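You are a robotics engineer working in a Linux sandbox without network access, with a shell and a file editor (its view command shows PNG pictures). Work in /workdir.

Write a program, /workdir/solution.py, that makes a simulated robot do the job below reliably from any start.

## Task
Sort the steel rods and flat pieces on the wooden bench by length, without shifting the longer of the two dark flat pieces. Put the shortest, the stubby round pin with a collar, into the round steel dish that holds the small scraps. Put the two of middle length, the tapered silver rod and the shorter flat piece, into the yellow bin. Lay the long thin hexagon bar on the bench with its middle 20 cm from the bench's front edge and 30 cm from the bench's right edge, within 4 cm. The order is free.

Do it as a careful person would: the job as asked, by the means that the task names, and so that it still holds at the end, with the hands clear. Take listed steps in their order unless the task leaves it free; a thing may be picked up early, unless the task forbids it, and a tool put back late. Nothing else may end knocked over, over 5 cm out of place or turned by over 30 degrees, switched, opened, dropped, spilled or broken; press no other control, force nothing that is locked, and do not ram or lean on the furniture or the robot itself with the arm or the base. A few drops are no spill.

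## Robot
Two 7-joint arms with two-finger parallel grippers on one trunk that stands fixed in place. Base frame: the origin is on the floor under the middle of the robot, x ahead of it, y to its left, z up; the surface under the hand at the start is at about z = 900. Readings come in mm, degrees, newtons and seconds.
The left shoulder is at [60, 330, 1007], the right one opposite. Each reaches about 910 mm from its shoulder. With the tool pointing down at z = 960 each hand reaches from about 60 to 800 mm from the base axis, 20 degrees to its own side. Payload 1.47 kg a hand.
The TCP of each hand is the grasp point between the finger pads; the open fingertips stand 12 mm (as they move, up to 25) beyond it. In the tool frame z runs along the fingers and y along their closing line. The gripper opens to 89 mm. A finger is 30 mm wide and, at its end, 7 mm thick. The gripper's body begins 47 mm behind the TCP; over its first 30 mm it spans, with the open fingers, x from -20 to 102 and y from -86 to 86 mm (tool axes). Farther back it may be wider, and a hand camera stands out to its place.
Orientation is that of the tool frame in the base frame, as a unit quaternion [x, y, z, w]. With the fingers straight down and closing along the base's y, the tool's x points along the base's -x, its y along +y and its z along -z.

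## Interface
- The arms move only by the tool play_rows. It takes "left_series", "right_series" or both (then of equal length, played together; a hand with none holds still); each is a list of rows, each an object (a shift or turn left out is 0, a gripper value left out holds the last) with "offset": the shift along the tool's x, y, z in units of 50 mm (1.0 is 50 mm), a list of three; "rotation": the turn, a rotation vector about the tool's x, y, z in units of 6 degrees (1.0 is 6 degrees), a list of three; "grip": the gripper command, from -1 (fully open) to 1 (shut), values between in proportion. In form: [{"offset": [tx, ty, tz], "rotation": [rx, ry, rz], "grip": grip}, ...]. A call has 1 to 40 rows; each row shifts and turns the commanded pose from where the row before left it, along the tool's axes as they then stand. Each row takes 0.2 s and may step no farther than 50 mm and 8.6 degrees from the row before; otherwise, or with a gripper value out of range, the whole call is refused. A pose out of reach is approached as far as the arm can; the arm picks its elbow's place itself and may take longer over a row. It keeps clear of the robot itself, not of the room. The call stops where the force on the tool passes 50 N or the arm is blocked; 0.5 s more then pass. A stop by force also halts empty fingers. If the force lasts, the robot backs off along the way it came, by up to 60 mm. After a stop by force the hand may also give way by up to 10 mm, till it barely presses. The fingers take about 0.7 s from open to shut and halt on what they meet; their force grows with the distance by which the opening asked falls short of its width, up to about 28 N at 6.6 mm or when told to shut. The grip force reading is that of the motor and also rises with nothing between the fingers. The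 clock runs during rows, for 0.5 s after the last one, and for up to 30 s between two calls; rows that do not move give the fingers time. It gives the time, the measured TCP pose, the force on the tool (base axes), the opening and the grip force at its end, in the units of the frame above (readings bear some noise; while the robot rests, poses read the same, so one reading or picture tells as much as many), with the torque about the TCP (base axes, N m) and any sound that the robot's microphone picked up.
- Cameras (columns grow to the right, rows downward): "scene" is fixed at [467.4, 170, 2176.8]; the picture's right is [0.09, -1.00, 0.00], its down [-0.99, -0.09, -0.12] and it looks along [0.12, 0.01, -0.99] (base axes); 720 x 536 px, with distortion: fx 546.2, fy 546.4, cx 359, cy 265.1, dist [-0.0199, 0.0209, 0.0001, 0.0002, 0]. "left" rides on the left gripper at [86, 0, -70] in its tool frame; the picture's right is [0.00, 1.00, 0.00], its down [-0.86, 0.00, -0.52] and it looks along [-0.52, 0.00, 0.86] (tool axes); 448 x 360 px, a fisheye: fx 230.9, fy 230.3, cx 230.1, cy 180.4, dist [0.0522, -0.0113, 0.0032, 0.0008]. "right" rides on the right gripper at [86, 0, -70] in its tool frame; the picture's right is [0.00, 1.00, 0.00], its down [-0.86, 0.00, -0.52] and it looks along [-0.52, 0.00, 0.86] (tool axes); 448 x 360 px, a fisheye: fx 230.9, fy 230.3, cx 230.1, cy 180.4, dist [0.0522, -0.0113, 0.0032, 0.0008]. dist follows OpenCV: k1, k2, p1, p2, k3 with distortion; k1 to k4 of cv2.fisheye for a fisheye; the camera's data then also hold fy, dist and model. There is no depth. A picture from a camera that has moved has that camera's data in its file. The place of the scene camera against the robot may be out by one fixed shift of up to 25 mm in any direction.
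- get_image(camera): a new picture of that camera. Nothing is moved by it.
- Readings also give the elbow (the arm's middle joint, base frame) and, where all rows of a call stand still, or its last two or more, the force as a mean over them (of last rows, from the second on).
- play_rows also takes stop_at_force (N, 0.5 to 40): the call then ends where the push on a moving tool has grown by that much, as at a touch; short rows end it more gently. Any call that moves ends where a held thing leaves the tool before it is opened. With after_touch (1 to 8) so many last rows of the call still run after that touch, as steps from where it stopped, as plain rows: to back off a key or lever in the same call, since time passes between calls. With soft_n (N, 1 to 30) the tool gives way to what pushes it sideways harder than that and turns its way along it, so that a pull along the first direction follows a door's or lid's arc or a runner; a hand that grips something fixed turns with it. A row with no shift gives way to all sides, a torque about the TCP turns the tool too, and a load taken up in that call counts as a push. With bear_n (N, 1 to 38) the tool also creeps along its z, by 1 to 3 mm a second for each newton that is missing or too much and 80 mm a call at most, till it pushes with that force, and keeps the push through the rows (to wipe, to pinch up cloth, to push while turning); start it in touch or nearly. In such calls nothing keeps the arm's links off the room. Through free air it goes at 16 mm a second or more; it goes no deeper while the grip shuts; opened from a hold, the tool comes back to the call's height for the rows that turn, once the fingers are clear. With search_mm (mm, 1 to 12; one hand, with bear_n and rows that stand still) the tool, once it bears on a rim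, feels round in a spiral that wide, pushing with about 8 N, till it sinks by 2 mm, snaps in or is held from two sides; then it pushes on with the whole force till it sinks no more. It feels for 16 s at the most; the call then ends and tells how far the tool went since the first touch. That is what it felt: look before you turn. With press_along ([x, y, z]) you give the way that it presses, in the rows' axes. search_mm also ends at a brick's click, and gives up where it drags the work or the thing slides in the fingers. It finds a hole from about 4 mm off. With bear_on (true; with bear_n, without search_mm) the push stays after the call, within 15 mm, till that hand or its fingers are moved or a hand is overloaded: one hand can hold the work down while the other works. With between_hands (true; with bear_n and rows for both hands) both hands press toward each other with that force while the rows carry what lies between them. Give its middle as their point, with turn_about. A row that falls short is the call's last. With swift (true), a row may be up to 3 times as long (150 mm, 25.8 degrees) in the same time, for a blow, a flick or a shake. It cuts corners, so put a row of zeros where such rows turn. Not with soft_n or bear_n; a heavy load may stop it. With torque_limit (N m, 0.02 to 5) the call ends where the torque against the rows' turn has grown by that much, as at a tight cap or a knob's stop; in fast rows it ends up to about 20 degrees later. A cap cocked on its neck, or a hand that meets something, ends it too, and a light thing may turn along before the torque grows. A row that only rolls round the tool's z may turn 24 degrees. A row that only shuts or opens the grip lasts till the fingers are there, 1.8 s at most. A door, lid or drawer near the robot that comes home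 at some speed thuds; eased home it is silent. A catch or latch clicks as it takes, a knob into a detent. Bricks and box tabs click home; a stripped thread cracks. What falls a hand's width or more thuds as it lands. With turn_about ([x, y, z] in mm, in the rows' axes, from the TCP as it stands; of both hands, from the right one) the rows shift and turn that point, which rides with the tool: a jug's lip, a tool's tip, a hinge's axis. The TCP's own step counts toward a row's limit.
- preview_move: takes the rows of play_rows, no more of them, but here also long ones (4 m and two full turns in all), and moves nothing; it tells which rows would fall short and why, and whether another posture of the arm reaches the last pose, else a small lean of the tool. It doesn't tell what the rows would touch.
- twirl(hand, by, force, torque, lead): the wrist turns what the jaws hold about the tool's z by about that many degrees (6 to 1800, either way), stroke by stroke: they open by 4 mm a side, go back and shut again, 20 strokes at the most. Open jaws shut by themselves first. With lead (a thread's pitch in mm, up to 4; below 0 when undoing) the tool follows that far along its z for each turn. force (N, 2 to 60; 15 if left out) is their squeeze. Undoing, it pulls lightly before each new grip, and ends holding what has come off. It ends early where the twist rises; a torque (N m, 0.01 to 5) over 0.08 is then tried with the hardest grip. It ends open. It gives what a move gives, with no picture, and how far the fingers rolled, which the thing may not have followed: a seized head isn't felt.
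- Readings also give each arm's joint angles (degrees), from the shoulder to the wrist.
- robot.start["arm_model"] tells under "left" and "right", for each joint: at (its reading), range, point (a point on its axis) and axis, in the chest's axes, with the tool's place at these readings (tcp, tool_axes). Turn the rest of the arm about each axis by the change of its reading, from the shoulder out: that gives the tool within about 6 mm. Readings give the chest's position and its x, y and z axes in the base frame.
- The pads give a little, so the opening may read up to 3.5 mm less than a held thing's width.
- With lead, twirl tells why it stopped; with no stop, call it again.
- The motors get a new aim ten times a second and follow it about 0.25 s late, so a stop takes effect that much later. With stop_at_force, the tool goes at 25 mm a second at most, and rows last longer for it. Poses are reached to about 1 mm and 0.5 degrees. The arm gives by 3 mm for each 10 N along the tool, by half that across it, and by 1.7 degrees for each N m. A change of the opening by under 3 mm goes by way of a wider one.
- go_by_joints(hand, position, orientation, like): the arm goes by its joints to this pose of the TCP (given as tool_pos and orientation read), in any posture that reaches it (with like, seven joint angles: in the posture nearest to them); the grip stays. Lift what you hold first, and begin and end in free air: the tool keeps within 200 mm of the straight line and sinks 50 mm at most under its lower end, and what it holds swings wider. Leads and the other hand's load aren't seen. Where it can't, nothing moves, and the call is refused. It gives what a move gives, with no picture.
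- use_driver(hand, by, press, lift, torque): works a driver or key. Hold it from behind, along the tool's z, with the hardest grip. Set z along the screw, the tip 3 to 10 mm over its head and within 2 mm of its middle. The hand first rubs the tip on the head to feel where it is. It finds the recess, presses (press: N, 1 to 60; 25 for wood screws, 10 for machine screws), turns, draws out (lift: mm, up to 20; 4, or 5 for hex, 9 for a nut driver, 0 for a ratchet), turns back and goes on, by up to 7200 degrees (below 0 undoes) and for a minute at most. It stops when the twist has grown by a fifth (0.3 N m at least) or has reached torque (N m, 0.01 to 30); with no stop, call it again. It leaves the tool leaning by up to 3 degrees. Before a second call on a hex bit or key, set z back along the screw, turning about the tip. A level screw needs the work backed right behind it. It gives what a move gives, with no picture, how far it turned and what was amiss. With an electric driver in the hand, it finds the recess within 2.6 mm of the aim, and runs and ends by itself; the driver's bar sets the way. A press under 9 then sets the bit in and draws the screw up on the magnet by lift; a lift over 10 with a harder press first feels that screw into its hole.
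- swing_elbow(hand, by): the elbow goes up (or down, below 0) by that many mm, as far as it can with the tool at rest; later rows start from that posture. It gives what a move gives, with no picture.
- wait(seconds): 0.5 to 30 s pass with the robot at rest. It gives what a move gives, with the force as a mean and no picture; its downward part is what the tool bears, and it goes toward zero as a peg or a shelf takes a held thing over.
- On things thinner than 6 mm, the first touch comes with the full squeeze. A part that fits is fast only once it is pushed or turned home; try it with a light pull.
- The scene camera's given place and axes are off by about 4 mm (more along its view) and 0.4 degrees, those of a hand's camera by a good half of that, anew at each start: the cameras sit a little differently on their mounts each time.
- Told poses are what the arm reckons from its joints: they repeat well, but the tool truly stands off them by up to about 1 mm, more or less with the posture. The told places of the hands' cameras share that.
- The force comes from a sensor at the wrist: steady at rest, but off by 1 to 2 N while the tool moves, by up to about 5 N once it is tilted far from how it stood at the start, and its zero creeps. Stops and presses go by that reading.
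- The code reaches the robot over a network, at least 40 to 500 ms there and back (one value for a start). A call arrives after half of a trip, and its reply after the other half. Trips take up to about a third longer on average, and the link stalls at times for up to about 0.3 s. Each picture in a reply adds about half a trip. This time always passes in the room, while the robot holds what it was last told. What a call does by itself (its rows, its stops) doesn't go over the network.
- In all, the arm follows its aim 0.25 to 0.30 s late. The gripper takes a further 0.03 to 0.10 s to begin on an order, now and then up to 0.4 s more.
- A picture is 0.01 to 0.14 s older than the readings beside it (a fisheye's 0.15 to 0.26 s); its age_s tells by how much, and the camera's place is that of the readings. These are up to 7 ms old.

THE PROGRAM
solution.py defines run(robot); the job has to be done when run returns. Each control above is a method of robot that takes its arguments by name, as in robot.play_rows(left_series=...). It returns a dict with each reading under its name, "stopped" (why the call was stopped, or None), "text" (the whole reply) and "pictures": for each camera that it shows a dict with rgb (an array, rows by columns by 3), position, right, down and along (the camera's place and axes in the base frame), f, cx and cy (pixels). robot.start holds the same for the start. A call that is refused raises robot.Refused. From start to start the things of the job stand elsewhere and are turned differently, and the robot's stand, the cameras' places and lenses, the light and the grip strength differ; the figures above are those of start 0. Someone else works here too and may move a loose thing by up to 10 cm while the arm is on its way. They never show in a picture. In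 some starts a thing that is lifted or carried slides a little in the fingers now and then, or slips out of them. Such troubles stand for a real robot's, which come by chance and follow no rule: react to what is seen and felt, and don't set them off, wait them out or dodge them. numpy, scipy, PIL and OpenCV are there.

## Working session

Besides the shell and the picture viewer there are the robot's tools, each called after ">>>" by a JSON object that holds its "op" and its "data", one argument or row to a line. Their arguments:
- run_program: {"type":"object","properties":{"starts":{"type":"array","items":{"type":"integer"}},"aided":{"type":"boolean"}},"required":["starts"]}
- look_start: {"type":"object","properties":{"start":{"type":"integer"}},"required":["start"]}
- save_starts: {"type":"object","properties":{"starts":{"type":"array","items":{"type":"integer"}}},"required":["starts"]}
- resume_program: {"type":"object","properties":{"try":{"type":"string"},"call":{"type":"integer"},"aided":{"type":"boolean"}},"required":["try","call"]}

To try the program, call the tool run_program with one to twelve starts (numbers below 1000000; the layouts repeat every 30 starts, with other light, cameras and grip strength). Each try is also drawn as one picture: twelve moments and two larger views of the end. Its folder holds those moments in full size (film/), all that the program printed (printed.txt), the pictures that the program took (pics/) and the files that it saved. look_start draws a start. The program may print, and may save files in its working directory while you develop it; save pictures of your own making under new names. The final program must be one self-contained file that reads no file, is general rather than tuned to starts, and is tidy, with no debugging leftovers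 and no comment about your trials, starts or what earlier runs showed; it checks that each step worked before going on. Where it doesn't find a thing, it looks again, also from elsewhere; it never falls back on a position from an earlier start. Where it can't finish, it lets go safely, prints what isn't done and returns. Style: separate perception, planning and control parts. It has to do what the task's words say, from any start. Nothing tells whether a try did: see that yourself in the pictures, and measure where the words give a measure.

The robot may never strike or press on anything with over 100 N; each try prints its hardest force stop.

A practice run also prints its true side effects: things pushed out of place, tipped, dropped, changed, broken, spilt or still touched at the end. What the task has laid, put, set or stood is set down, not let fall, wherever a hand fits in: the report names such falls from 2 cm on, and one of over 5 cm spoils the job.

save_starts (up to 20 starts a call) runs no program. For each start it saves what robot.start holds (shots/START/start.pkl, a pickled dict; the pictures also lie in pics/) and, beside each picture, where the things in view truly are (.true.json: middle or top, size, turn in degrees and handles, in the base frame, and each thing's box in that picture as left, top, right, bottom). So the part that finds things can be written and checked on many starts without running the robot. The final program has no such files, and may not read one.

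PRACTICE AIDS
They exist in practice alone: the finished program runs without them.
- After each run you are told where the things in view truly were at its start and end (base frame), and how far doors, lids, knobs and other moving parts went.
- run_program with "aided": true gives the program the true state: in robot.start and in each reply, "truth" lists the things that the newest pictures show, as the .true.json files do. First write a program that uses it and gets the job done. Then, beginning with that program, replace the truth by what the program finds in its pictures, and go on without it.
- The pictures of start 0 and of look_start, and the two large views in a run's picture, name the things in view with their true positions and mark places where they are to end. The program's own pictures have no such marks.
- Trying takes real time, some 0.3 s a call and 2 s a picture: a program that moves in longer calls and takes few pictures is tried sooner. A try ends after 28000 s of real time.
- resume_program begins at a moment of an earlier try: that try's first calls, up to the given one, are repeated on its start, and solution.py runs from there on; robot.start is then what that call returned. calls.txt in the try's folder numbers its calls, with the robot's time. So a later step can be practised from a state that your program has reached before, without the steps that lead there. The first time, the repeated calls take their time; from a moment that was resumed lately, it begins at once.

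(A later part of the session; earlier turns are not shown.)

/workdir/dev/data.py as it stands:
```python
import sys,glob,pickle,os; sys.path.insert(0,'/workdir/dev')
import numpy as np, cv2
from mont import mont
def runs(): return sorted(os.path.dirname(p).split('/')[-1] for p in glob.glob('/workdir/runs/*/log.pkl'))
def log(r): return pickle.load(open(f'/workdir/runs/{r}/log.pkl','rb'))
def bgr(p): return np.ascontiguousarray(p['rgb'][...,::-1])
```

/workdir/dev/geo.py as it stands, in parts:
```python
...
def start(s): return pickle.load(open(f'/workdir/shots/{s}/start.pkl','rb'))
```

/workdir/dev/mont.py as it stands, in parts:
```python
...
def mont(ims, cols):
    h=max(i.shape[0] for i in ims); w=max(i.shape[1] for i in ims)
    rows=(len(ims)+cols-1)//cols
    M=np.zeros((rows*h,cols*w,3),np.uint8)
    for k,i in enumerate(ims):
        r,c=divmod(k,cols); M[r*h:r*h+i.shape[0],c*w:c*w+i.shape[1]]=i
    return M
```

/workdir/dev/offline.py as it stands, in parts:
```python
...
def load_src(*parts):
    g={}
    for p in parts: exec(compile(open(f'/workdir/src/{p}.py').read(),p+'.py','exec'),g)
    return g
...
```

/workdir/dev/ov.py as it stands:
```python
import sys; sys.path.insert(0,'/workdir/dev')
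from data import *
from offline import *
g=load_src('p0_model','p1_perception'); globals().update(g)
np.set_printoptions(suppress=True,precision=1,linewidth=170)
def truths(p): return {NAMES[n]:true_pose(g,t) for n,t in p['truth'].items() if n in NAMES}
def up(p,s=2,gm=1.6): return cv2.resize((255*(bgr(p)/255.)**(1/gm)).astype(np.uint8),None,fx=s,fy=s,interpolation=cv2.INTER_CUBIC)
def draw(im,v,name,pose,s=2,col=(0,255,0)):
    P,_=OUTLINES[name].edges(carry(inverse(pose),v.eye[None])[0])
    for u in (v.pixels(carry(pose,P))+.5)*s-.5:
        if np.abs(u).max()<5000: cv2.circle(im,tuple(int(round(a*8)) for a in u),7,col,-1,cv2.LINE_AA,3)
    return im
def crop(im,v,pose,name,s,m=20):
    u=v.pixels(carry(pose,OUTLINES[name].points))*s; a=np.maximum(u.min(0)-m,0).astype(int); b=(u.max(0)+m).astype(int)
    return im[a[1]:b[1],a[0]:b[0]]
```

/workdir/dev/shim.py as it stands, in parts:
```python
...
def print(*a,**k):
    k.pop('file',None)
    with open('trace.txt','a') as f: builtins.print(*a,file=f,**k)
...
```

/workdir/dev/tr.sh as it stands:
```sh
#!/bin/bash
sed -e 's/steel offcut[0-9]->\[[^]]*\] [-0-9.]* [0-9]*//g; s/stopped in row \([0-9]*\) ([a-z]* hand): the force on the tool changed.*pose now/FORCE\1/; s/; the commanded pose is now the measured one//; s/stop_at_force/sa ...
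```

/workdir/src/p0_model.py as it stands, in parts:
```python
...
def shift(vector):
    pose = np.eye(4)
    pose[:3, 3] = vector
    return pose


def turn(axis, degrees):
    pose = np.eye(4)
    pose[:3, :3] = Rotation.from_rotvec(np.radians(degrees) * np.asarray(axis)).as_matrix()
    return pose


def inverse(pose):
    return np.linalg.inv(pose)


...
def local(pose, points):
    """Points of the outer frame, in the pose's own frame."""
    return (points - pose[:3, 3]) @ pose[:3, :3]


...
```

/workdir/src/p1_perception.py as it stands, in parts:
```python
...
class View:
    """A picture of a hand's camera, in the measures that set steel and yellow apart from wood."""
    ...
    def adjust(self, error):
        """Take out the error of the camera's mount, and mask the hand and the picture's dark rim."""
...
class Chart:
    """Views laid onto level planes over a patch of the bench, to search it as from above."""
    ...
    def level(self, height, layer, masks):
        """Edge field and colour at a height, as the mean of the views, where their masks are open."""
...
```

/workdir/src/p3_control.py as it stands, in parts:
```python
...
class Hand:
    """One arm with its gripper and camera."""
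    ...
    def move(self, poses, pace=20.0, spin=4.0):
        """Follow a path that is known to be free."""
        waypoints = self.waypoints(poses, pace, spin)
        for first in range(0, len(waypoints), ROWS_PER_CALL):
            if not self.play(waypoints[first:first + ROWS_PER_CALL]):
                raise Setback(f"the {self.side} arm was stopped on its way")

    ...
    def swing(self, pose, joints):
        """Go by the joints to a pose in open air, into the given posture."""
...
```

View /workdir/v/a.png

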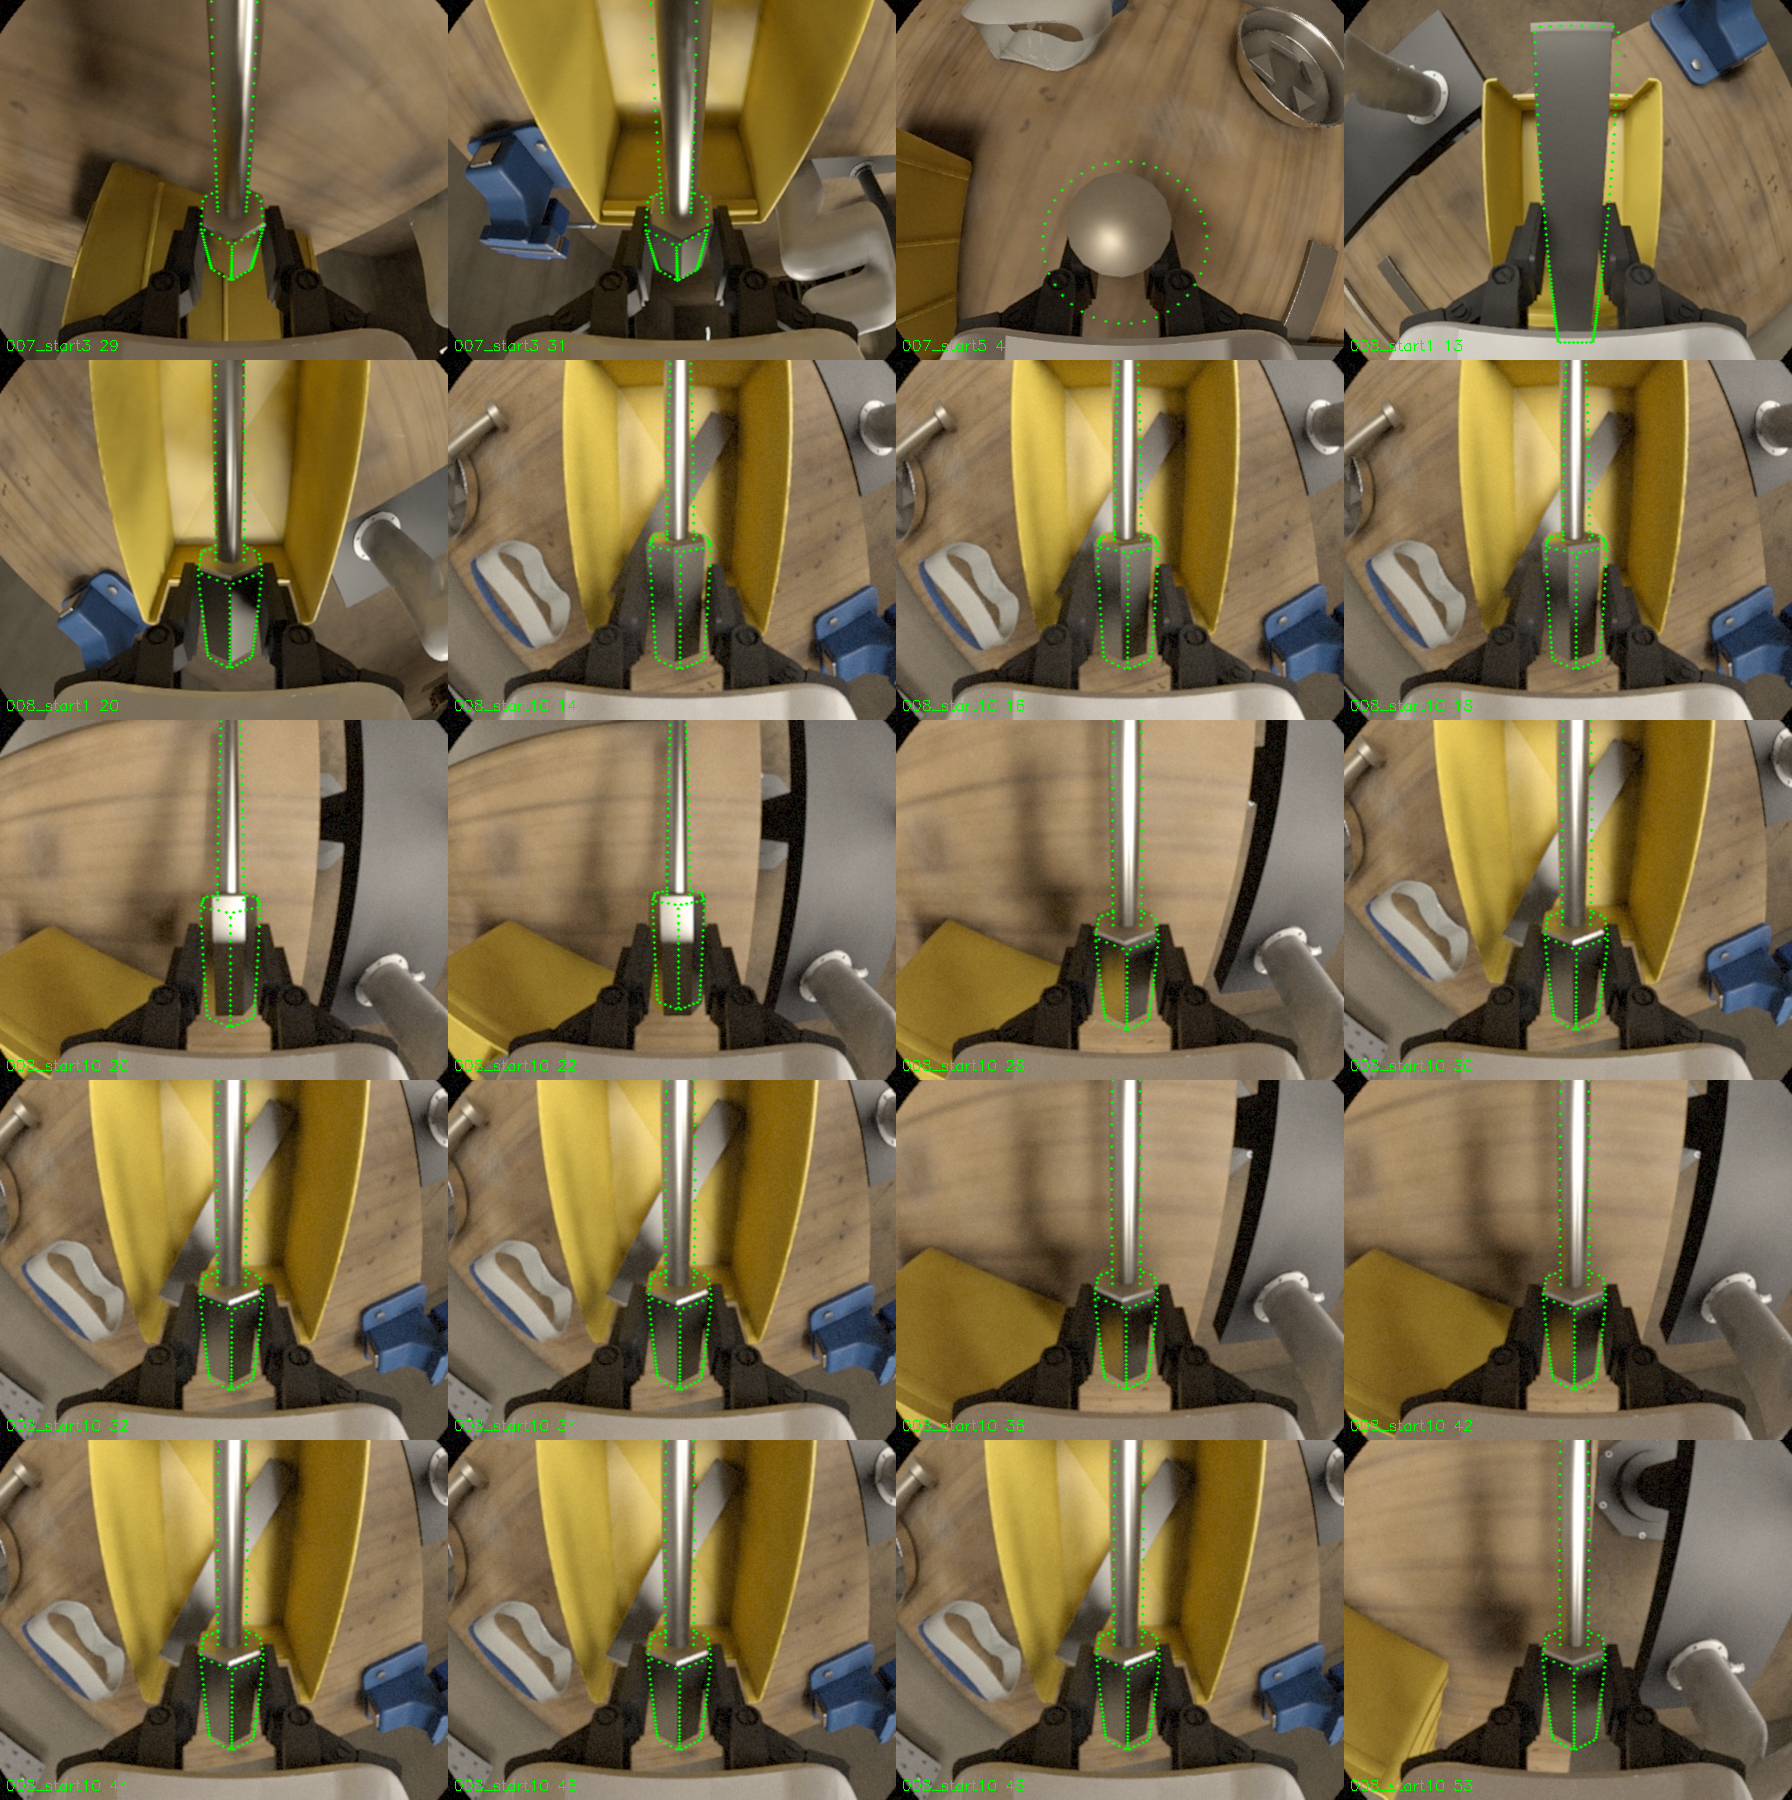

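```bash
cd /workdir; dev/tr.sh 008_start11 170 | sed -n 45,140p
```

```text
  #43 t58.0 play_ l n4  p[777.3, 273.4, 999.4] w23.9 F[1.1, 0.5, -3] q[ 11  24  -7  99  34  15 -37]  locating pin->[788, 271, 1011] -28.0 0
  #44 picture left
    in hand off [0.1 1.1 0.5] tilt 0
  #45 t63.8 play_ l n25 {'saf': 4.0} p[890, 245.1, 973.7] w23.9 F[0.8, -0.2, -3.1] q[ 11  52 -10  60  27  27 -26]  locating pin->[900, 243, 986] -28.0 0
  #46 t67.4 play_ l n22 {'saf': 2.5} p[890.2, 245.6, 957.1] w23.9 F[0.8, -0.1, -1.3] q[ 11  52  -9  60  28  24 -27] FORCE15 l locating pin->[900, 243, 969] -28.0 0
  #47 t68.5 wait l n0  p[890.2, 245.6, 957.1] w23.9 F[0.9, -0.2, -1.4] q[ 11  52  -9  60  28  25 -27] 
  #48 t69.5 play_ l n1  p[890.2, 245.6, 957.3] w27.7 F[0.8, -0.3, 1.2] q[ 11  52  -9  60  28  25 -27] 
  #49 t70.5 play_ l n1  p[890.2, 245.6, 957.2] w58.5 F[0.7, -0.3, 1.2] q[ 11  52  -9  60  28  25 -27] 
  #50 t73.6 play_ l n12  p[777, 272.3, 999] w58.5 F[0.8, -0.1, 1] q[ 10  24  -5  99  32  14 -36] 
  #51 picture left
PLAN shorter flat piece left final 4.07 tilt 0
  #52 t75.8 play_ l n1  p[777.3, 273.2, 999.5] w56.2 F[0.9, -0.2, 1.3] q[  9  24  -5  99  32  14 -37] 
  #53 t78.2 go_by l n0  p[709.5, 109.5, 986.7] w56.2 F[0.6, -0.3, 0.7] q[ 16  26   0  87  14  46 -48] 
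  #54 t79.7 go_by l n0  p[603.7, 46.3, 995.5] w56.2 F[0.1, 0.1, 0.2] q[ 27  28   0  74   0  77 -62] 
  #55 picture left
  #56 t84.6 play_ l n14 {'saf': 4.0} p[602.7, 45.7, 930.1] w56.2 F[0, 0.2, 0] q[ 27  30   1  83   0  68 -62] 
  #57 picture left
  #58 t85.9 play_ l n1  p[602.8, 45.9, 931] w30.0 F[0.7, -0.3, 0.1] q[ 27  30   1  83   0  68 -62] 
  #59 t87.0 wait l n0  p[602.7, 45.9, 931] w30.0 F[0.5, 0.2, 0.4] q[ 27  30   1  83   0  68 -62] 
  #60 t88.8 play_ l n6  p[603, 46.1, 970.3] w30.0 F[0, 0.4, -5.4] q[ 27  28   1  78   0  74 -62]  sawn flat bar->[603, 59, 950] -90.0 3
  #61 t89.9 wait l n0  p[603.1, 46, 970.4] w30.0 F[0.1, 0.1, -4.9] q[ 27  29   1  78   0  74 -62] 
  #62 picture left
    in hand off [-0.   0.1  2.6] tilt 3
  #63 t93.0 play_ l n11  p[649.7, 168, 1007.8] w30.0 F[-0.1, 0.1, -4.7] q[ 24  28  -9  74  -1  78 -31]  sawn flat bar->[642, 180, 985] -46.0 7
  #64 t96.3 play_ l n13  p[668.3, 310.1, 1050.9] w30.0 F[-0.3, 0.4, -4.9] q[ 20  28 -20  69  -2  83   4]  sawn flat bar->[656, 315, 1027] 1.0 11
  #65 t97.5 go_by l n0  p[668.2, 310.3, 1050.5] w30.0 F[-0.3, 0.4, -4.9] q[  6  26   0  69 -12  84   9] 
  #66 t100.9 play_ l n13  p[649.9, 453.2, 1096.5] w30.0 F[-0.7, 0.6, -5.1] q[  3  26 -12  65 -13  88  44]  sawn flat bar->[642, 451, 1071] 49.0 17
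  #67 t104.1 play_ l n13  p[594, 585.5, 1143.3] w30.0 F[-0.7, 0.8, -5.3] q[ -1  25 -23  61 -14  91  78]  sawn flat bar->[594, 583, 1117] 101.0 22
  #68 t105.3 go_by l n0  p[594.8, 586.2, 1143.4] w30.0 F[-0.2, 1.4, -5.4] q[-15  24  -1  60 -24  93  83] 
  #69 t106.4 play_ l n2  p[594.2, 585.4, 1109.3] w30.0 F[-0.5, 0.8, -5.1] q[-15  21  -2  70 -24  87  85]  sawn flat bar->[594, 584, 1083] 101.0 22
  #70 picture left
    in hand off [0.9 0.6 5.6] tilt 22
  #71 t107.3 play_ l n1  p[595.4, 582.9, 1113.4] w30.0 F[-0.3, 1.1, -5.6] q[-14  22  -2  68 -24  88  85]  sawn flat bar->[596, 581, 1087] 101.0 22
  #72 t115.2 play_ l n36 {'saf': 4.0} p[592.9, 592.2, 941.5] w30.0 F[0, 0.2, -5.4] q[-25  24   0  89  -5  65  78]  sawn flat bar->[595, 581, 917] 101.0 2
  #73 t116.9 play_ l n15 {'saf': 2.5} p[593.3, 592.1, 937.3] w30.0 F[-0.1, 0.2, -5.1] q[-25  25   0  90  -4  65  78] FORCE6 li sawn flat bar->[595, 581, 913] 101.0 2
  #74 t118.0 wait l n0  p[593.4, 592.3, 937.5] w30.0 F[-0.1, 0.3, -5.1] q[-25  24   0  90  -4  65  78] 
  #75 t119.2 play_ l n1  p[592.6, 591.8, 937.4] w33.4 F[-0.1, 0.1, -0.1] q[-25  24   0  90  -4  65  78]  sawn flat bar->[595, 582, 909] 101.0 0
  #76 t120.2 play_ l n1  p[592.6, 591.8, 937.3] w37.6 F[-0.1, 0.1, -0.1] q[-25  24   0  90  -4  65  78] 
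  #77 t123.7 play_ l n14  p[593.2, 590.8, 1103.6] w37.6 F[0.2, 0.3, -0.6] q[-24  26  -1  60  -4  93  76] 
  #78 picture left
PLAN tapered rod left final 1.65 tilt 0
  #79 t126.0 play_ l n1  p[593.1, 590.6, 1104] w57.8 F[0, 0.1, -0.2] q[-24  26  -1  60  -4  93  76] 
  #80 t127.9 go_by l n0  p[527.1, 377.4, 1085] w57.8 F[0.1, 0, -0.1] q[-11  -2   6 100  -2  82  92] 
  #81 t129.5 go_by l n0  p[368.9, 248.9, 993.9] w57.8 F[-0.3, 0.4, -0.2] q[ 15 -31   0 141   0  70 108] 
  #82 picture left
  #83 t133.2 play_ l n14 {'saf': 4.0} p[369.3, 249.3, 930.4] w57.8 F[0.1, 0.2, -0.1] q[ 14 -27   0 149   0  58 107] 
  #84 picture left
  #85 t135.1 play_ l n1  p[369.5, 249.3, 930.7] w31.5 F[0.3, 0, -0.1] q[ 14 -27   0 149   0  58 107] 
  #86 t136.2 wait l n0  p[369.5, 249.3, 930.7] w31.5 F[0.2, 0.1, 0] q[ 14 -27   0 149   0  58 107] 
  #87 t138.0 play_ l n6  p[369.2, 249.4, 970.8] w31.5 F[0, 0.3, -5.4] q[ 14 -30   1 144   1  66 107]  drift pin->[367, 291, 954] 93.0 0
  #88 t139.1 wait l n0  p[369.3, 249.4, 970.5] w31.5 F[-0.1, 0.1, -5.5] q[ 14 -30   1 144   1  66 107] 
  #89 picture left
    in hand off [-0.3 -0.   0.8] tilt 0
  #90 t141.6 play_ l n8  p[477.6, 309, 1046.1] w31.5 F[0.2, 0.2, -5.5] q[  9 -12  -5 116  -1  76 100]  drift pin->[473, 350, 1030] 96.0 0
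  #91 t143.9 play_ l n8  p[567.1, 420, 1097] w31.5 F[-0.5, -0.4, -5.4] q[  1   8 -12  86   2  86  87]  drift pin->[561, 461, 1081] 98.0 0
  #92 t145.0 go_by l n0  p[567.1, 420.7, 1096.1] w31.5 F[-0.1, 0.3, -5.4] q[-9  8 -1 86  0 86 88] 
  #93 t147.1 play_ l n7  p[602.4, 547.7, 1111] w31.5 F[0.2, 0.2, -5.2] q[-18  26  -6  59   3  95  78]  drift pin->[594, 588, 1094] 101.0 0
  #94 t148.1 play_ l n2  p[601.6, 547.8, 1077.5] w31.5 F[0, 0.2, -5.2] q[-18  23  -6  69   3  88  78]  drift pin->[594, 589, 1061] 101.0 0
  #95 picture left
    in hand off [-0.1  0.4  0.9] tilt 0
  #96 t153.4 play_ l n23 {'saf': 4.0} p[601.2, 548.1, 965.3] w31.5 F[0, 0.1, -5.4] q[-17  22  -7  88   3  70  77]  drift pin->[593, 589, 949] 101.0 0
  #97 t157.7 play_ l n25 {'saf': 2.5} p[601.7, 548.1, 944.4] w31.5 F[0, 0.2, -4.9] q[-16  23  -7  91   3  66  77] FORCE18 l drift pin->[593, 589, 928] 101.0 0
  #98 t158.7 wait l n0  p[601.8, 548.2, 944.6] w31.5 F[0, 0.3, -5.4] q[-17  23  -7  91   3  66  77] 
  #99 t160.0 play_ l n1  p[601.9, 548.2, 944.8] w35.3 F[0.1, 0.2, -0.2] q[-17  23  -7  91   3  66  77] 
  #100 t161.0 play_ l n1  p[601.8, 548.2, 944.6] w40.3 F[0, 0.2, -0.3] q[-17  23  -7  91   3  66  77] 
  #101 t163.8 play_ l n11  p[601.7, 547.4, 1066.5] w39.9 F[-0.1, 0.4, -0.5] q[-17  23  -7  71   3  86  78] 
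  #102 picture left
PLAN hexagon bar right final 0.0 tilt 0
  #103 t166.0 go_by l n0  p[498.4, 584.1, 1143.8] w40.3 F[0.3, 0, -0.1] q[-28   5  -2  82   1  89  52] 
  #104 t167.6 go_by l n0  p[379.2, 587.8, 1198.8] w40.3 F[-0.1, 0.5, -0.1] q[-39 -14   0  95   1  92  22] 
  #105 t169.0 go_by l n0  p[269.5, 560.2, 1220.7] w40.3 F[-0.1, 0.3, 0.4] q[-47 -33  -1 107   1  96  -8] 
  #106 t170.2 play_ r n1  p[270.7, -560.2, 1219.9] w48.3 F[0.5, -0.2, -0.4] q[-47 -33  -1 107   1  96  -8] 
  #107 t172.7 go_by r n0  p[497.8, -430.8, 1140.3] w48.3 F[0.3, -0.4, -0.6] q[-14  -8   1  99   1  84   7] 
  #108 t174.2 go_by r n0  p[569.1, -89.9, 991.5] w48.3 F[0.5, -0.1, -0.6] q[24 17  1 91 -1 72 26] 
  #109 picture right
  #110 t178.6 play_ r n14 {'saf': 4.0} p[570.2, -90.2, 927.6] w48.3 F[0.3, -0.4, -0.7] q[24 20  1 98 -1 62 26] 
  #111 picture right
  #112 t179.9 play_ r n1  p[570.2, -90.2, 927.6] w22.0 F[0.1, -0.3, -0.7] q[24 20  1 98 -1 62 26] 
  #113 t181.0 wait r n0  p[570.2, -90.2, 927.6] w22.0 F[0.2, -0.3, -0.6] q[24 20  1 98 -1 62 26] 
  #114 t182.8 play_ r n6  p[569.8, -90.5, 967] w22.0 F[0.2, -0.4, -11.5] q[24 18  2 94 -1 68 26]  hexagon bar->[570, -91, 949] -180.0 0
  #115 t183.9 wait r n0  p[570.1, -90.4, 967.5] w22.0 F[0.2, -0.2, -11.2] q[24 18  2 94 -1 68 26] 
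  #116 picture right
    in hand off [-0.2 -0.4  1.5] tilt 0
  #117 t187.2 play_ r n12  p[550.1, -300.2, 972.5] w22.0 F[0.4, -0.1, -11] q[ 13   4 -10 111   1  65  48]  hexagon bar->[550, -300, 950] 135.0 1
  #118 picture right
    in hand off [-0.3 -0.1  5.5] tilt 1
  #119 t188.2 play_ r n1  p[550.8, -300, 977.6] w22.0 F[0.6, -0.3, -11.1] q[ 13   4 -10 111   1  66  48]  hexagon bar->[551, -300, 955] 135.0 1
  #120 t190.5 play_ r n8 {'saf': 4.0} p[550.4, -300, 943] w22.0 F[0.6, -0.1, -10.7] q[ 13   6 -10 114   1  60  48]  hexagon bar->[550, -300, 921] 135.0 1
  #121 t193.2 play_ r n17 {'saf': 2.5} p[550.8, -300, 932.1] w22.0 F[-0.5, -0.4, -8.8] q[ 13   6 -10 116   1  58  48] FORCE11  hexagon bar->[551, -300, 910] 135.0 1
  #122 t194.3 wait r n0  p[550.8, -300.1, 932.1] w22.0 F[0.2, -0.1, -9.3] q[ 13   6 -10 116   1  58  48] 
  #123 t195.7 play_ r n1  p[550.8, -300.1, 932.1] w25.5 F[0.2, -0.1, -0.3] q[ 13   6 -10 116   1  58  48] 
  #124 t196.7 play_ r n1  p[550.7, -300.1, 932.1] w41.4 F[0.2, -0.4, -0.4] q[ 13   6 -10 116   1  58  48] 
  #125 t198.7 play_ r n6  p[549.4, -300.4, 996.9] w41.4 F[0.1, -0.2, -0.7] q[ 13   3 -10 109   0  68  48] 
  #126 picture right
  #127 t201.4 go_by r n0  p[448.2, -487.3, 1124.7] w41.4 F[0.2, -0.1, -0.4] q[-21 -15  -1 108   0  82  20] 
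  #128 t203.5 go_by r n0  p[269.8, -559.8, 1220] w41.4 F[0.3, -0.1, -0.6] q[-47 -33  -1 107   1  96  -8] 
```

```bash
cd /workdir; cat > /tmp/a.py <<'E'
import sys,time; sys.path.insert(0,'/workdir/dev')
from ov import *
for r in runs():
    t={int(l.split()[0]):float(l.split()[1]) for l in open(f'runs/{r}/calls.txt') if l[0].isdigit()}
    out=[];t0=None;last=None
    for i,e in enumerate(log(r)):
        a=e['views'][0]
        if 'call' not in a[0]: continue
        if e['what']=='refresh' and e['args'][0] and a[3]>44 : t0=t[a[0]['call']]; last=None
        if e['what']=='in_hand':
            n,h,w=e['args'][0]; T=truths(a[0])
            if n not in T: continue
            if last is None: last=h; out.append('\n   '+n[:7])
            d=(inverse(a[2])@T[n])[:3,3]-last[:3,3]
            out.append(f"{t[a[0]['call']]-t0:.0f}s:{d[0]:.1f},{d[2]:.1f}")
    print(r,*out)
E
python /tmp/a.py
```

```text
006_start0 
   collare 11s:-0.1,1.4 16s:0.8,1.0 
   shorter 11s:0.1,1.7 21s:-0.9,1.6 
   tapered 11s:0.8,-0.5 16s:0.6,0.7 
   hexagon 10s:-0.3,-0.4 19s:0.2,0.3
007_start1 
   collare 6s:-0.1,-0.5 
   shorter 6s:0.1,0.5 20s:-1.1,0.8
007_start2 
   collare 7s:0.2,0.7 12s:-0.5,0.8 
   shorter 8s:0.5,-0.2 14s:0.2,0.2 
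   tapered 7s:0.4,0.2 13s:1.5,0.8 
   hexagon 8s:-0.9,0.9 12s:-0.2,0.7
007_start3 
   collare 8s:0.2,0.2 15s:0.1,0.5 
   shorter 8s:-0.3,0.7 21s:0.7,0.0 
   tapered 8s:0.2,-0.3 
   tapered 8s:-0.3,-0.1 
   tapered 8s:0.8,0.8 15s:1.3,1.0 
   hexagon 8s:-0.3,1.7 13s:-0.8,1.9
007_start4 
   collare 5s:-0.2,-0.3 9s:-0.5,-0.1 
   shorter 5s:-0.1,0.4 11s:0.2,-0.1 
   tapered 5s:0.0,-0.1 13s:0.5,1.1 
   hexagon 5s:0.1,1.2 10s:-0.4,1.0
007_start5 
   collare 5s:-18.1,24.8
007_start6 
   collare 7s:-0.1,0.2 12s:-0.5,0.3 
   shorter 8s:-0.5,0.0 
   shorter 7s:-0.7,0.5 13s:-1.2,0.5 
   tapered 7s:-0.6,0.2 14s:-0.9,1.3 
   hexagon 8s:-0.5,1.3 11s:-0.8,0.2
008_start1 
   collare 6s:-0.0,-0.1 15s:-0.5,-0.1 
   shorter 6s:-0.0,0.5 26s:0.1,4.9 
   tapered 6s:0.0,0.4 20s:0.1,2.8 
   hexagon 6s:0.1,0.9 10s:-0.0,1.3
008_start10 
   shorter 6s:-0.2,0.8 
   tapered 7s:-0.7,0.6 30s:-1.0,1.6 39s:-1.1,2.2 48s:-1.8,2.5 64s:-7.4,18.0 66s:-7.3,18.4 
   tapered 6s:-0.5,1.0 14s:-0.8,0.7 25s:0.2,1.2 35s:0.1,1.2 50s:-0.8,2.2 
   tapered 6s:-0.6,0.5 15s:-0.4,1.0 25s:-0.1,0.5 36s:-0.7,0.9 
   tapered 7s:-0.1,0.8 15s:0.1,2.9 24s:-0.3,2.3 33s:-0.3,3.5
008_start11 
   collare 5s:1.0,0.5 8s:0.1,0.5 
   shorter 5s:-0.0,2.6 22s:0.9,5.6 
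   tapered 6s:-0.3,0.8 15s:-0.1,0.9 
   hexagon 5s:-0.2,1.5 9s:-0.3,5.5
008_start12 
   collare 6s:0.5,0.5 9s:0.3,0.0 
   shorter 14s:0.4,1.2 25s:0.8,0.7 
   tapered 6s:0.2,0.8 16s:0.2,2.6 
   hexagon 6s:-1.0,1.4 10s:-0.3,1.7
008_start13 
   collare 6s:0.1,1.1 12s:0.0,1.0 
   shorter 6s:-0.1,0.8 19s:-2.7,6.1 
   tapered 6s:-0.1,1.2 23s:-1.3,1.5 
   hexagon 6s:-0.2,2.6 10s:0.5,3.4
008_start14 
   collare 6s:-0.0,0.2 10s:-0.9,0.4 
   shorter 6s:0.3,0.4 16s:-0.2,2.1 
   tapered 6s:0.1,0.5 14s:0.2,1.9 
   hexagon 6s:-0.1,1.7 12s:-0.1,1.2
008_start8 
   collare 6s:-18.0,18.3 10s:-17.1,17.6 
   shorter 6s:-0.6,1.0 19s:-0.3,5.1 
   tapered 6s:-0.2,0.8 18s:0.4,0.6 
   hexagon 6s:-0.0,1.8 10s:0.3,2.2
008_start9 
   collare 6s:-22.4,19.6 15s:-26.1,26.7 
   shorter 6s:0.0,0.4 19s:-1.1,5.3 
   tapered 5s:-0.0,0.4 16s:-0.3,1.5 
   hexagon 5s:0.3,1.6 8s:0.1,3.8
```

```bash
cd /workdir; cp solution.py /tmp/stub.py; cat > solution.py <<'E'
import sys; sys.path.insert(0,'/workdir/dev')
from offline import *
import numpy as np
np.set_printoptions(suppress=True,precision=1)
g=load_src('p0_model','p2_plan','p3_control'); globals().update({k:v for k,v in g.items() if k!='run'})
def run(robot):
    h=Hand(robot,'right'); h.opening=0
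    h.move([shift((-80,-230,60))@h.aim],10,2)
    def m(label):
        r=robot.get_image(camera='right'); t=[t for t in r['truth'] if t['name']=='hexagon bar'][0]
        print(label,round(r['t'],1) if 't' in r else '',local(h.pose,np.array(t['centre'])),t['tilt'],h.width,h.force)
    m('start'); home=h.aim
    def goal(a,d): return shift((0,d,0))@home@turn(Z,a)
    def joints(p): h.swing(p,h.joints)
    for k in range(2):
        for a in (20,40,60,40,20,0): joints(goal(a,0))
        m('joints 20deg steps')
    for k in range(2):
        for a in (60,0): joints(goal(a,0))
        m('joints 60deg')
    for k in range(2):
        for a in (60,0): h.move([goal(a,0)],20,1.5)
        m('rows 1.5deg')
    for k in range(2):
        for d in (-200,0): h.move([goal(0,d)],20,4)
        m('rows 20mm shift')
    for k in range(2):
        for a in (60,0): h.move([goal(a,0)],20,4)
        m('rows 4deg')
E
```

```text
(no output)
```

>>> {"op": "resume_program", "data": {
  "try": "008_start11",
  "call": 115,
  "aided": true
}}

```text
start 11: the program crashed; ended at 206 s after 17 calls; force stops 0; side effects: tray round bar was dropped, not set down; hexagon bar was let fall 9 cm into its place; picture: runs/009_start11/film.png
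truly, at the start (base frame, mm): locating pin middle [711.0, 348.0, 955.0], turned -38.0 degrees; scrap dish middle [899.0, 243.0, 921.0], turned -83.0 degrees; drift pin middle [367.0, 291.0, 914.0], turned 93.0 degrees; offcut bin middle [595.0, 581.0, 962.0], turned -169.0 degrees; sawn flat bar middle [603.0, 59.0, 912.0], turned -90.0 degrees; hexagon bar middle [570.0, -90.0, 910.0], turned 180.0 degrees; fitting bench top top [675.0, 30.0, 900.0], turned -90.0 degrees; flat bar middle [570.0, 90.0, 904.0], turned 180.0 degrees; vice jaw middle [355.0, 770.0, 970.0], slid to -0.0 (shut 0.0, open 80.0); vice screw bar middle [280.0, 770.0, 946.0], turned to -0.0 degrees (shut 0.0, open 200.0)
truly, at the end (base frame, mm): locating pin middle [900.0, 243.0, 969.0], turned -28.0 degrees; scrap dish middle [899.0, 243.0, 921.0], turned -83.0 degrees; drift pin middle [594.0, 589.0, 928.0], turned 101.0 degrees; offcut bin middle [596.0, 581.0, 962.0], turned -169.0 degrees; sawn flat bar middle [596.0, 582.0, 909.0], turned 101.0 degrees; hexagon bar middle [465.0, -336.0, 910.0], turned 121.0 degrees; fitting bench top top [675.0, 30.0, 900.0], turned -90.0 degrees; flat bar middle [570.0, 90.0, 904.0], turned 180.0 degrees; right fitting bench drawer middle [548.0, -179.0, 778.0], slid to 0.0 (shut 0.0, open 415.0); vice jaw middle [355.0, 770.0, 970.0], slid to -0.0 (shut 0.0, open 80.0); vice screw bar middle [280.0, 770.0, 946.0], turned to -0.0 degrees (shut 0.0, open 200.0); water jug middle [850.0, -210.0, 972.0], turned -150.0 degrees; sanding block middle [850.0, -450.0, 915.0], turned 180.0 degrees
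truly, parts that move: vice jaw slides from 0 (shut) to 80 (open) mm: -0 at the start, -0 to -0 on the way, -0 at the end; vice screw bar turns from 0 (shut) to 200 (open) degrees: -0 at the start, -0 to -0 on the way, -0 at the end; right fitting bench drawer slides from 0 (shut) to 415 (open) mm: 0 at the start, 0 to 0 on the way, 0 at the end; left fitting bench drawer slides from 0 (shut) to 415 (open) mm: 0 at the start, 0 to 0 on the way, 0 at the end
start  [-0.1  1.  26.5] 22 19.4 [  0.2  -0.2 -11.1]
joints 20deg steps  [-0.3  0.7 26.3] 25 19.4 [  0.3  -0.6 -10.7]
joints 20deg steps  [-0.4  0.6 26.4] 26 19.4 [  0.1   0.  -10.8]
Traceback (most recent call last):
  File "solution.py", line 19, in run
    for a in (60,0): joints(goal(a,0))
                     ~~~~~~^^^^^^^^^^^
  File "solution.py", line 14, in joints
    def joints(p): h.swing(p,h.joints)
                   ~~~~~~~^^^^^^^^^^^^
  File "p3_control.py", line 101, in swing
Setback: the right arm was stopped on its way
```

```bash
cd /workdir; cat > /tmp/a.py <<'E'
import sys,time; sys.path.insert(0,'/workdir/dev')
from ov import *
for r in ('007_start2','007_start4','008_start1','008_start14'):
    for i,e in enumerate(log(r)):
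        a=e['views'][0]
        if e['what']=='in_hand': print(r,a[0]['call'],e['args'][0][0],a[1],a[2][:3,3],e['args'][0][1][:3,3])
E
python /tmp/a.py; cat > solution.py <<'E'
import sys; sys.path.insert(0,'/workdir/dev')
from offline import *
import numpy as np
np.set_printoptions(suppress=True,precision=1)
g=load_src('p0_model','p2_plan','p3_control'); globals().update({k:v for k,v in g.items() if k!='run'})
def run(robot):
    side=min(('left','right'),key=lambda s:robot.start[s+'_width'])
    h=Hand(robot,side); h.opening=0; name='hexagon bar' if h.width<26 else 'sawn flat bar'
    def m(label):
        r=robot.get_image(camera=side); t=[t for t in r['truth'] if t['name']==name][0]
        print(label,local(h.pose,np.array(t['centre'])),t['tilt'],h.width,h.force)
    def joints(p): h.swing(p,h.joints)
    m('start'); joints(shift((-40,-100,40))@h.aim); m('there'); home=h.aim; s=-np.sign(h.joints[6])
    def goal(a,d): return shift((0,d,0))@home@turn(Z,s*a)
    for k in range(2):
        for a in (20,40,60,40,20,0): joints(goal(a,0))
        m('joints 20deg steps')
    for k in range(2):
        for d in (-80,-160,-80,0): joints(goal(0,d))
        m('joints 80mm steps')
    for k in range(1):
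        robot.wait(seconds=20)
        m('wait 20')
    for k in range(2):
        for d in (-160,0): h.move([goal(0,d)],10,4)
        m('rows 10mm shift')
    for k in range(2):
        for d in (-160,0): h.move([goal(0,d)],20,4)
        m('rows 20mm shift')
    for k in range(2):
        for a in (60,0): h.move([goal(a,0)],20,1.5)
        m('rows 1.5deg')
    for k in range(2):
        for a in (60,0): h.move([goal(a,0)],20,4)
        m('rows 4deg')
E
```

```text
007_start2 41 collared pin left [716.5 138.3 994.4] [-31.8  -0.   46. ]
007_start2 45 collared pin left [ 787.8  172.1 1011.9] [-31.8  -0.   46. ]
007_start2 63 shorter flat piece left [653.5  -1.  971.1] [-12.8   0.   18. ]
007_start2 67 shorter flat piece left [ 570.4  344.8 1103. ] [-12.8   0.   18. ]
007_start2 86 tapered rod left [550.  112.4 969.9] [42.   0.  15.5]
007_start2 90 tapered rod left [ 568.1  393.5 1076.3] [42.   0.  15.5]
007_start2 111 hexagon bar right [ 620.  -140.2  967.9] [ 0.  0. 17.]
007_start2 114 hexagon bar right [ 600.1 -350.1  971.7] [ 0.  0. 17.]
007_start4 41 collared pin left [552.9 282.7 994.9] [-25.8  -0.   50.2]
007_start4 45 collared pin left [ 706.4  155.2 1012.3] [-25.8  -0.   50.2]
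007_start4 69 shorter flat piece left [653.1 -23.5 972.3] [-12.4   0.   18.4]
007_start4 74 shorter flat piece left [ 573.7  426.2 1104.6] [-12.4   0.   18.4]
007_start4 93 tapered rod left [435.2 219.1 971. ] [41.7  0.  12.2]
007_start4 100 tapered rod left [ 522.7  442.4 1078.4] [41.7  0.  12.2]
007_start4 120 hexagon bar right [ 569.9 -140.5  967.2] [ 0.  0. 17.]
007_start4 125 hexagon bar right [ 550.  -350.4  971. ] [ 0.  0. 17.]
008_start1 42 collared pin left [376.5 306.  994.9] [-25.8  -0.   50.2]
008_start1 48 collared pin left [ 603.8  259.5 1011.2] [-25.8  -0.   50.2]
008_start1 67 shorter flat piece left [503.   96.  970.3] [-13.    0.   17.8]
008_start1 75 shorter flat piece left [ 397.6  512.1 1108.9] [-13.    0.   17.8]
008_start1 94 tapered rod left [606.4 279.5 970.1] [42.   0.  15.5]
008_start1 101 tapered rod left [ 366.6  531.7 1076.4] [42.   0.  15.5]
008_start1 122 hexagon bar right [469.9 -40.5 967.9] [ 0.  0. 17.]
008_start1 124 hexagon bar right [ 450.2 -249.9  972.3] [ 0.  0. 17.]
008_start14 42 collared pin left [505.5 179.5 983.2] [-18.1  -0.   41. ]
008_start14 45 collared pin left [627.9 192.9 999.9] [-18.1  -0.   41. ]
008_start14 64 shorter flat piece left [452.7  46.4 970.2] [-13.    0.   17.8]
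008_start14 69 shorter flat piece left [ 467.6  432.9 1108.5] [-13.    0.   17.8]
008_start14 96 tapered rod left [277.8 210.9 970. ] [42.   0.  15.5]
008_start14 101 tapered rod left [ 488.3  401.8 1076.5] [42.   0.  15.5]
008_start14 122 hexagon bar right [420.1 -89.9 967.7] [ 0.  0. 17.]
008_start14 126 hexagon bar right [ 400.1 -300.   971.2] [ 0.  0. 17.]
```

>>> {"op": "resume_program", "data": {
  "try": "007_start4",
  "call": 119,
  "aided": true
}}

```text
start 4: the program ran to its end; ended at 305 s after 57 calls; force stops 0; side effects: tray round bar is still touched; picture: runs/010_start4/film.png
truly, at the start (base frame, mm): locating pin middle [565.0, 284.0, 955.0], turned 94.0 degrees; scrap dish middle [830.0, 121.0, 921.0], turned 87.0 degrees; drift pin middle [419.0, 183.0, 914.0], turned -115.0 degrees; offcut bin middle [561.0, 430.0, 962.0], turned 73.0 degrees; sawn flat bar middle [603.0, 9.0, 912.0], turned -90.0 degrees; hexagon bar middle [570.0, -140.0, 910.0], turned -180.0 degrees; fitting bench top top [675.0, -20.0, 900.0], turned -90.0 degrees; flat bar middle [570.0, 40.0, 904.0], turned -180.0 degrees
truly, at the end (base frame, mm): locating pin middle [830.0, 121.0, 969.0], turned 72.0 degrees; scrap dish middle [830.0, 121.0, 921.0], turned 87.0 degrees; drift pin middle [562.0, 430.0, 928.0], turned -17.0 degrees; offcut bin middle [561.0, 430.0, 962.0], turned 73.0 degrees; sawn flat bar middle [562.0, 430.0, 909.0], turned -17.0 degrees; hexagon bar middle [530.0, -240.0, 990.0], turned -180.0 degrees; fitting bench top top [675.0, -20.0, 900.0], turned -90.0 degrees; flat bar middle [570.0, 40.0, 904.0], turned -180.0 degrees; right fitting bench drawer middle [548.0, -229.0, 778.0], slid to 0.0 (shut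 0.0, open 415.0); vice jaw middle [355.0, 720.0, 970.0], slid to -0.0 (shut 0.0, open 80.0); vice screw bar middle [280.0, 720.0, 946.0], turned to -0.0 degrees (shut 0.0, open 200.0); water jug middle [850.0, -260.0, 972.0], turned -150.0 degrees; lid middle [850.0, -60.0, 1019.0], turned -180.0 degrees; tin of primer middle [850.0, -60.0, 958.0], turned -180.0 degrees; sanding block middle [850.0, -500.0, 915.0], turned -180.0 degrees; steel offcut middle [805.0, 95.0, 918.0], turned -133.0 degrees
truly, parts that move: vice jaw slides from 0 (shut) to 80 (open) mm: -0 at the start, -0 to -0 on the way, -0 at the end; vice screw bar turns from 0 (shut) to 200 (open) degrees: -0 at the start, -0 to -0 on the way, -0 at the end; right fitting bench drawer slides from 0 (shut) to 415 (open) mm: 0 at the start, 0 to 0 on the way, 0 at the end; left fitting bench drawer slides from 0 (shut) to 415 (open) mm: 0 at the start, 0 to 0 on the way, 0 at the end
start [-0.1 -0.4 18.2] 0 22.1 [  0.6   0.3 -10.5]
there [-0.6  0.1 17.6] 0 22.1 [ 0.7  0.  -9.8]
joints 20deg steps [-0.7 -0.6 17.6] 1 22.1 [  0.4   0.2 -10.6]
joints 20deg steps [-0.8  0.4 17.8] 1 22.1 [  0.5   0.5 -10.7]
joints 80mm steps [ 0.  -0.  17.8] 2 22.1 [  0.4   0.4 -10.6]
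joints 80mm steps [ 0.2 -0.2 17.6] 2 22.1 [  0.4   0.3 -10.7]
wait 20 [ 0.2 -0.2 17.6] 2 22.1 [  0.4   0.3 -10.7]
rows 10mm shift [ 0.1  0.2 18.4] 2 22.1 [  0.3   0.3 -10.5]
rows 10mm shift [ 0.   0.1 18.6] 2 21.8 [  0.1   0.1 -10.5]
rows 20mm shift [ 0.1  0.4 18.5] 2 21.8 [  0.2   0.1 -10.3]
rows 20mm shift [ 0.2  0.4 18.1] 2 21.8 [  0.1  -0.5 -10.6]
rows 1.5deg [-0.2 -0.  17.8] 2 21.8 [  0.1   0.1 -10.6]
rows 1.5deg [ 0.4 -0.1 17.7] 2 21.8 [ -0.2   0.2 -10.8]
rows 4deg [-0.9  0.3 18.2] 2 22.1 [  0.8  -0.1 -10.9]
rows 4deg [-0.6 -0.1 18.5] 2 22.1 [  0.   -0.1 -10.5]
```

>>> {"op": "resume_program", "data": {
  "try": "007_start2",
  "call": 62,
  "aided": true
}}

```text
start 2: the program crashed; ended at 122 s after 3 calls; force stops 0; side effects: burr bar is still touched; picture: runs/011_start2/film.png
truly, at the start (base frame, mm): locating pin middle [727.0, 138.0, 955.0], turned 7.0 degrees; scrap dish middle [910.0, 146.0, 921.0], turned 163.0 degrees; drift pin middle [550.0, 70.0, 914.0], turned -90.0 degrees; offcut bin middle [569.0, 362.0, 962.0], turned 2.0 degrees; sawn flat bar middle [653.0, 9.0, 912.0], turned -90.0 degrees; hexagon bar middle [620.0, -140.0, 910.0], turned 180.0 degrees; fitting bench top top [725.0, -20.0, 900.0], turned -90.0 degrees; flat bar middle [620.0, 40.0, 904.0], turned 180.0 degrees
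truly, at the end (base frame, mm): locating pin middle [911.0, 146.0, 969.0], turned -1.0 degrees; scrap dish middle [910.0, 146.0, 921.0], turned 163.0 degrees; drift pin middle [550.0, 70.0, 914.0], turned -90.0 degrees; offcut bin middle [569.0, 362.0, 962.0], turned 2.0 degrees; sawn flat bar middle [616.0, -82.0, 989.0], turned -90.0 degrees; hexagon bar middle [620.0, -140.0, 910.0], turned 180.0 degrees; fitting bench top top [725.0, -20.0, 900.0], turned -90.0 degrees; flat bar middle [620.0, 40.0, 904.0], turned 180.0 degrees; lid middle [900.0, -60.0, 1019.0], turned 180.0 degrees; tin of primer middle [900.0, -60.0, 958.0], turned 180.0 degrees; water jug middle [900.0, -260.0, 972.0], turned -150.0 degrees; steel offcut middle [879.0, 131.0, 918.0], turned 13.0 degrees; steel offcut middle [929.0, 115.0, 918.0], turned -57.0 degrees; steel offcut middle [894.0, 175.0, 918.0], turned -127.0 degrees; steel offcut middle [940.0, 161.0, 918.0], turned 163.0 degrees
truly, parts that move: vice screw bar turns from 0 (shut) to 200 (open) degrees: -0 at the start, -0 to -0 on the way, -0 at the end; vice jaw slides from 0 (shut) to 80 (open) mm: -0 at the start, -0 to -0 on the way, -0 at the end; right fitting bench drawer slides from 0 (shut) to 415 (open) mm: 0 at the start, 0 to 0 on the way, 0 at the end; left fitting bench drawer slides from 0 (shut) to 415 (open) mm: 0 at the start, 0 to 0 on the way, 0 at the end
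start [-12.2  -0.4  17.7] 4 29.9 [ 0.  -0.2 -5. ]
Traceback (most recent call last):
  File "p3_control.py", line 96, in swing
Refused: it found no way there; nothing moved

During handling of the above exception, another exception occurred:

Traceback (most recent call last):
  File "solution.py", line 13, in run
    m('start'); joints(shift((-40,-100,40))@h.aim); m('there'); home=h.aim; s=-np.sign(h.joints[6])
                ~~~~~~^^^^^^^^^^^^^^^^^^^^^^^^^^^^
  File "solution.py", line 12, in joints
    def joints(p): h.swing(p,h.joints)
                   ~~~~~~~^^^^^^^^^^^^
  File "p3_control.py", line 99, in swing
  File "p3_control.py", line 84, in move
Setback: the left arm was stopped on its way
```

```bash
cd /workdir; cp /tmp/stub.py solution.py; cat > /tmp/a.py <<'E'
import sys,time; sys.path.insert(0,'/workdir/dev')
from ov import *
ims=[]
for r in runs():
    e=log(r)[0]; c=log(r)[1]['corner']; V=[View(*a) for a in e['views']]
    for v in V: v.adjust(np.zeros(3))
    C=Chart(V,(40,-950),(760,650)); F=C.level(0,'steel',[v.open for v in V]); xs,ys=C.places[0,:,0],C.places[:,0,1]
    px=np.median(F[(ys>-500),:,0],axis=0); 
    pk=np.flatnonzero(px==ndimage.maximum_filter1d(px,7)); pk=pk[np.argsort(-px[pk])[:3]]
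    py=np.median(-F[:,(xs>c[0]+10)&(xs<c[0]+330),0],axis=1); qk=np.flatnonzero((py==ndimage.maximum_filter1d(py,7))&(ys<-300)); qk=qk[np.argsort(-py[qk])[:4]]
    print(r,c[:2],[f'{xs[i]-c[0]:.0f}:{px[i]:.2f}' for i in pk],[f'{ys[i]-c[1]:.0f}:{py[i]:.2f}' for i in qk])
    ims.append(np.clip(F[...,0]*200+128,0,255).astype(np.uint8)[...,None].repeat(3,2))
cv2.imwrite('v/a.png',mont(ims,8))
E
python /tmp/a.py
```

```text
006_start0 [ 300. -550.] ['-68:0.81', '-56:0.74', '4:0.50'] ['2:0.79', '-28:0.11', '218:0.08', '134:0.08']
007_start1 [ 250. -550.] ['-21:0.79', '435:0.03', '342:0.02'] ['2:0.73', '131:0.06', '215:0.06', '227:0.06']
007_start2 [ 400. -650.] ['-171:0.80', '-159:0.70', '-3:0.56'] ['-3:0.73', '231:0.07', '219:0.07', '132:0.06']
007_start3 [ 150. -600.] ['4:0.72', '448:0.02', '592:0.01'] ['-2:0.51', '217:0.08', '133:0.05', '169:0.05']
007_start4 [ 350. -650.] ['-121:0.80', '-109:0.71', '-1:0.58'] ['3:0.74', '222:0.16', '267:0.09', '138:0.08']
007_start5 [ 250. -600.] ['-21:0.79', '-6:0.77', '375:0.02'] ['4:0.73', '136:0.09', '220:0.08', '232:0.06']
007_start6 [ 200. -550.] ['2:0.76', '275:0.01', '452:0.01'] ['2:0.60', '137:0.10', '221:0.08', '233:0.06']
008_start1 [ 250. -550.] ['-21:0.79', '-6:0.73', '435:0.03'] ['2:0.72', '131:0.06', '215:0.05', '227:0.05']
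008_start10 [ 300. -750.] ['-71:0.78', '1:0.61', '-104:0.03'] ['-2:0.69', '391:0.13', '133:0.10', '217:0.09']
008_start11 [ 350. -600.] ['-121:0.76', '-1:0.57', '-31:0.28'] ['-2:0.76', '217:0.09', '130:0.07', '229:0.06']
008_start12 [ 200. -650.] ['-1:0.77', '146:0.07', '473:0.04'] ['3:0.51', '222:0.09', '135:0.07', '-96:0.06']
008_start13 [ 200. -550.] ['5:0.76', '275:0.05', '245:0.03'] ['2:0.42', '-94:0.08', '230:0.07', '206:0.06']
008_start14 [ 200. -600.] ['2:0.70', '272:0.03', '242:0.01'] ['1:0.56', '220:0.11', '136:0.09', '-95:0.08']
008_start8 [ 200. -700.] ['-1:0.77', '263:0.04', '305:0.03'] ['5:0.49', '137:0.09', '230:0.07', '191:0.06']
008_start9 [ 350. -600.] ['-121:0.81', '-1:0.60', '-31:0.25'] ['1:0.77', '220:0.12', '133:0.09', '265:0.08']
```

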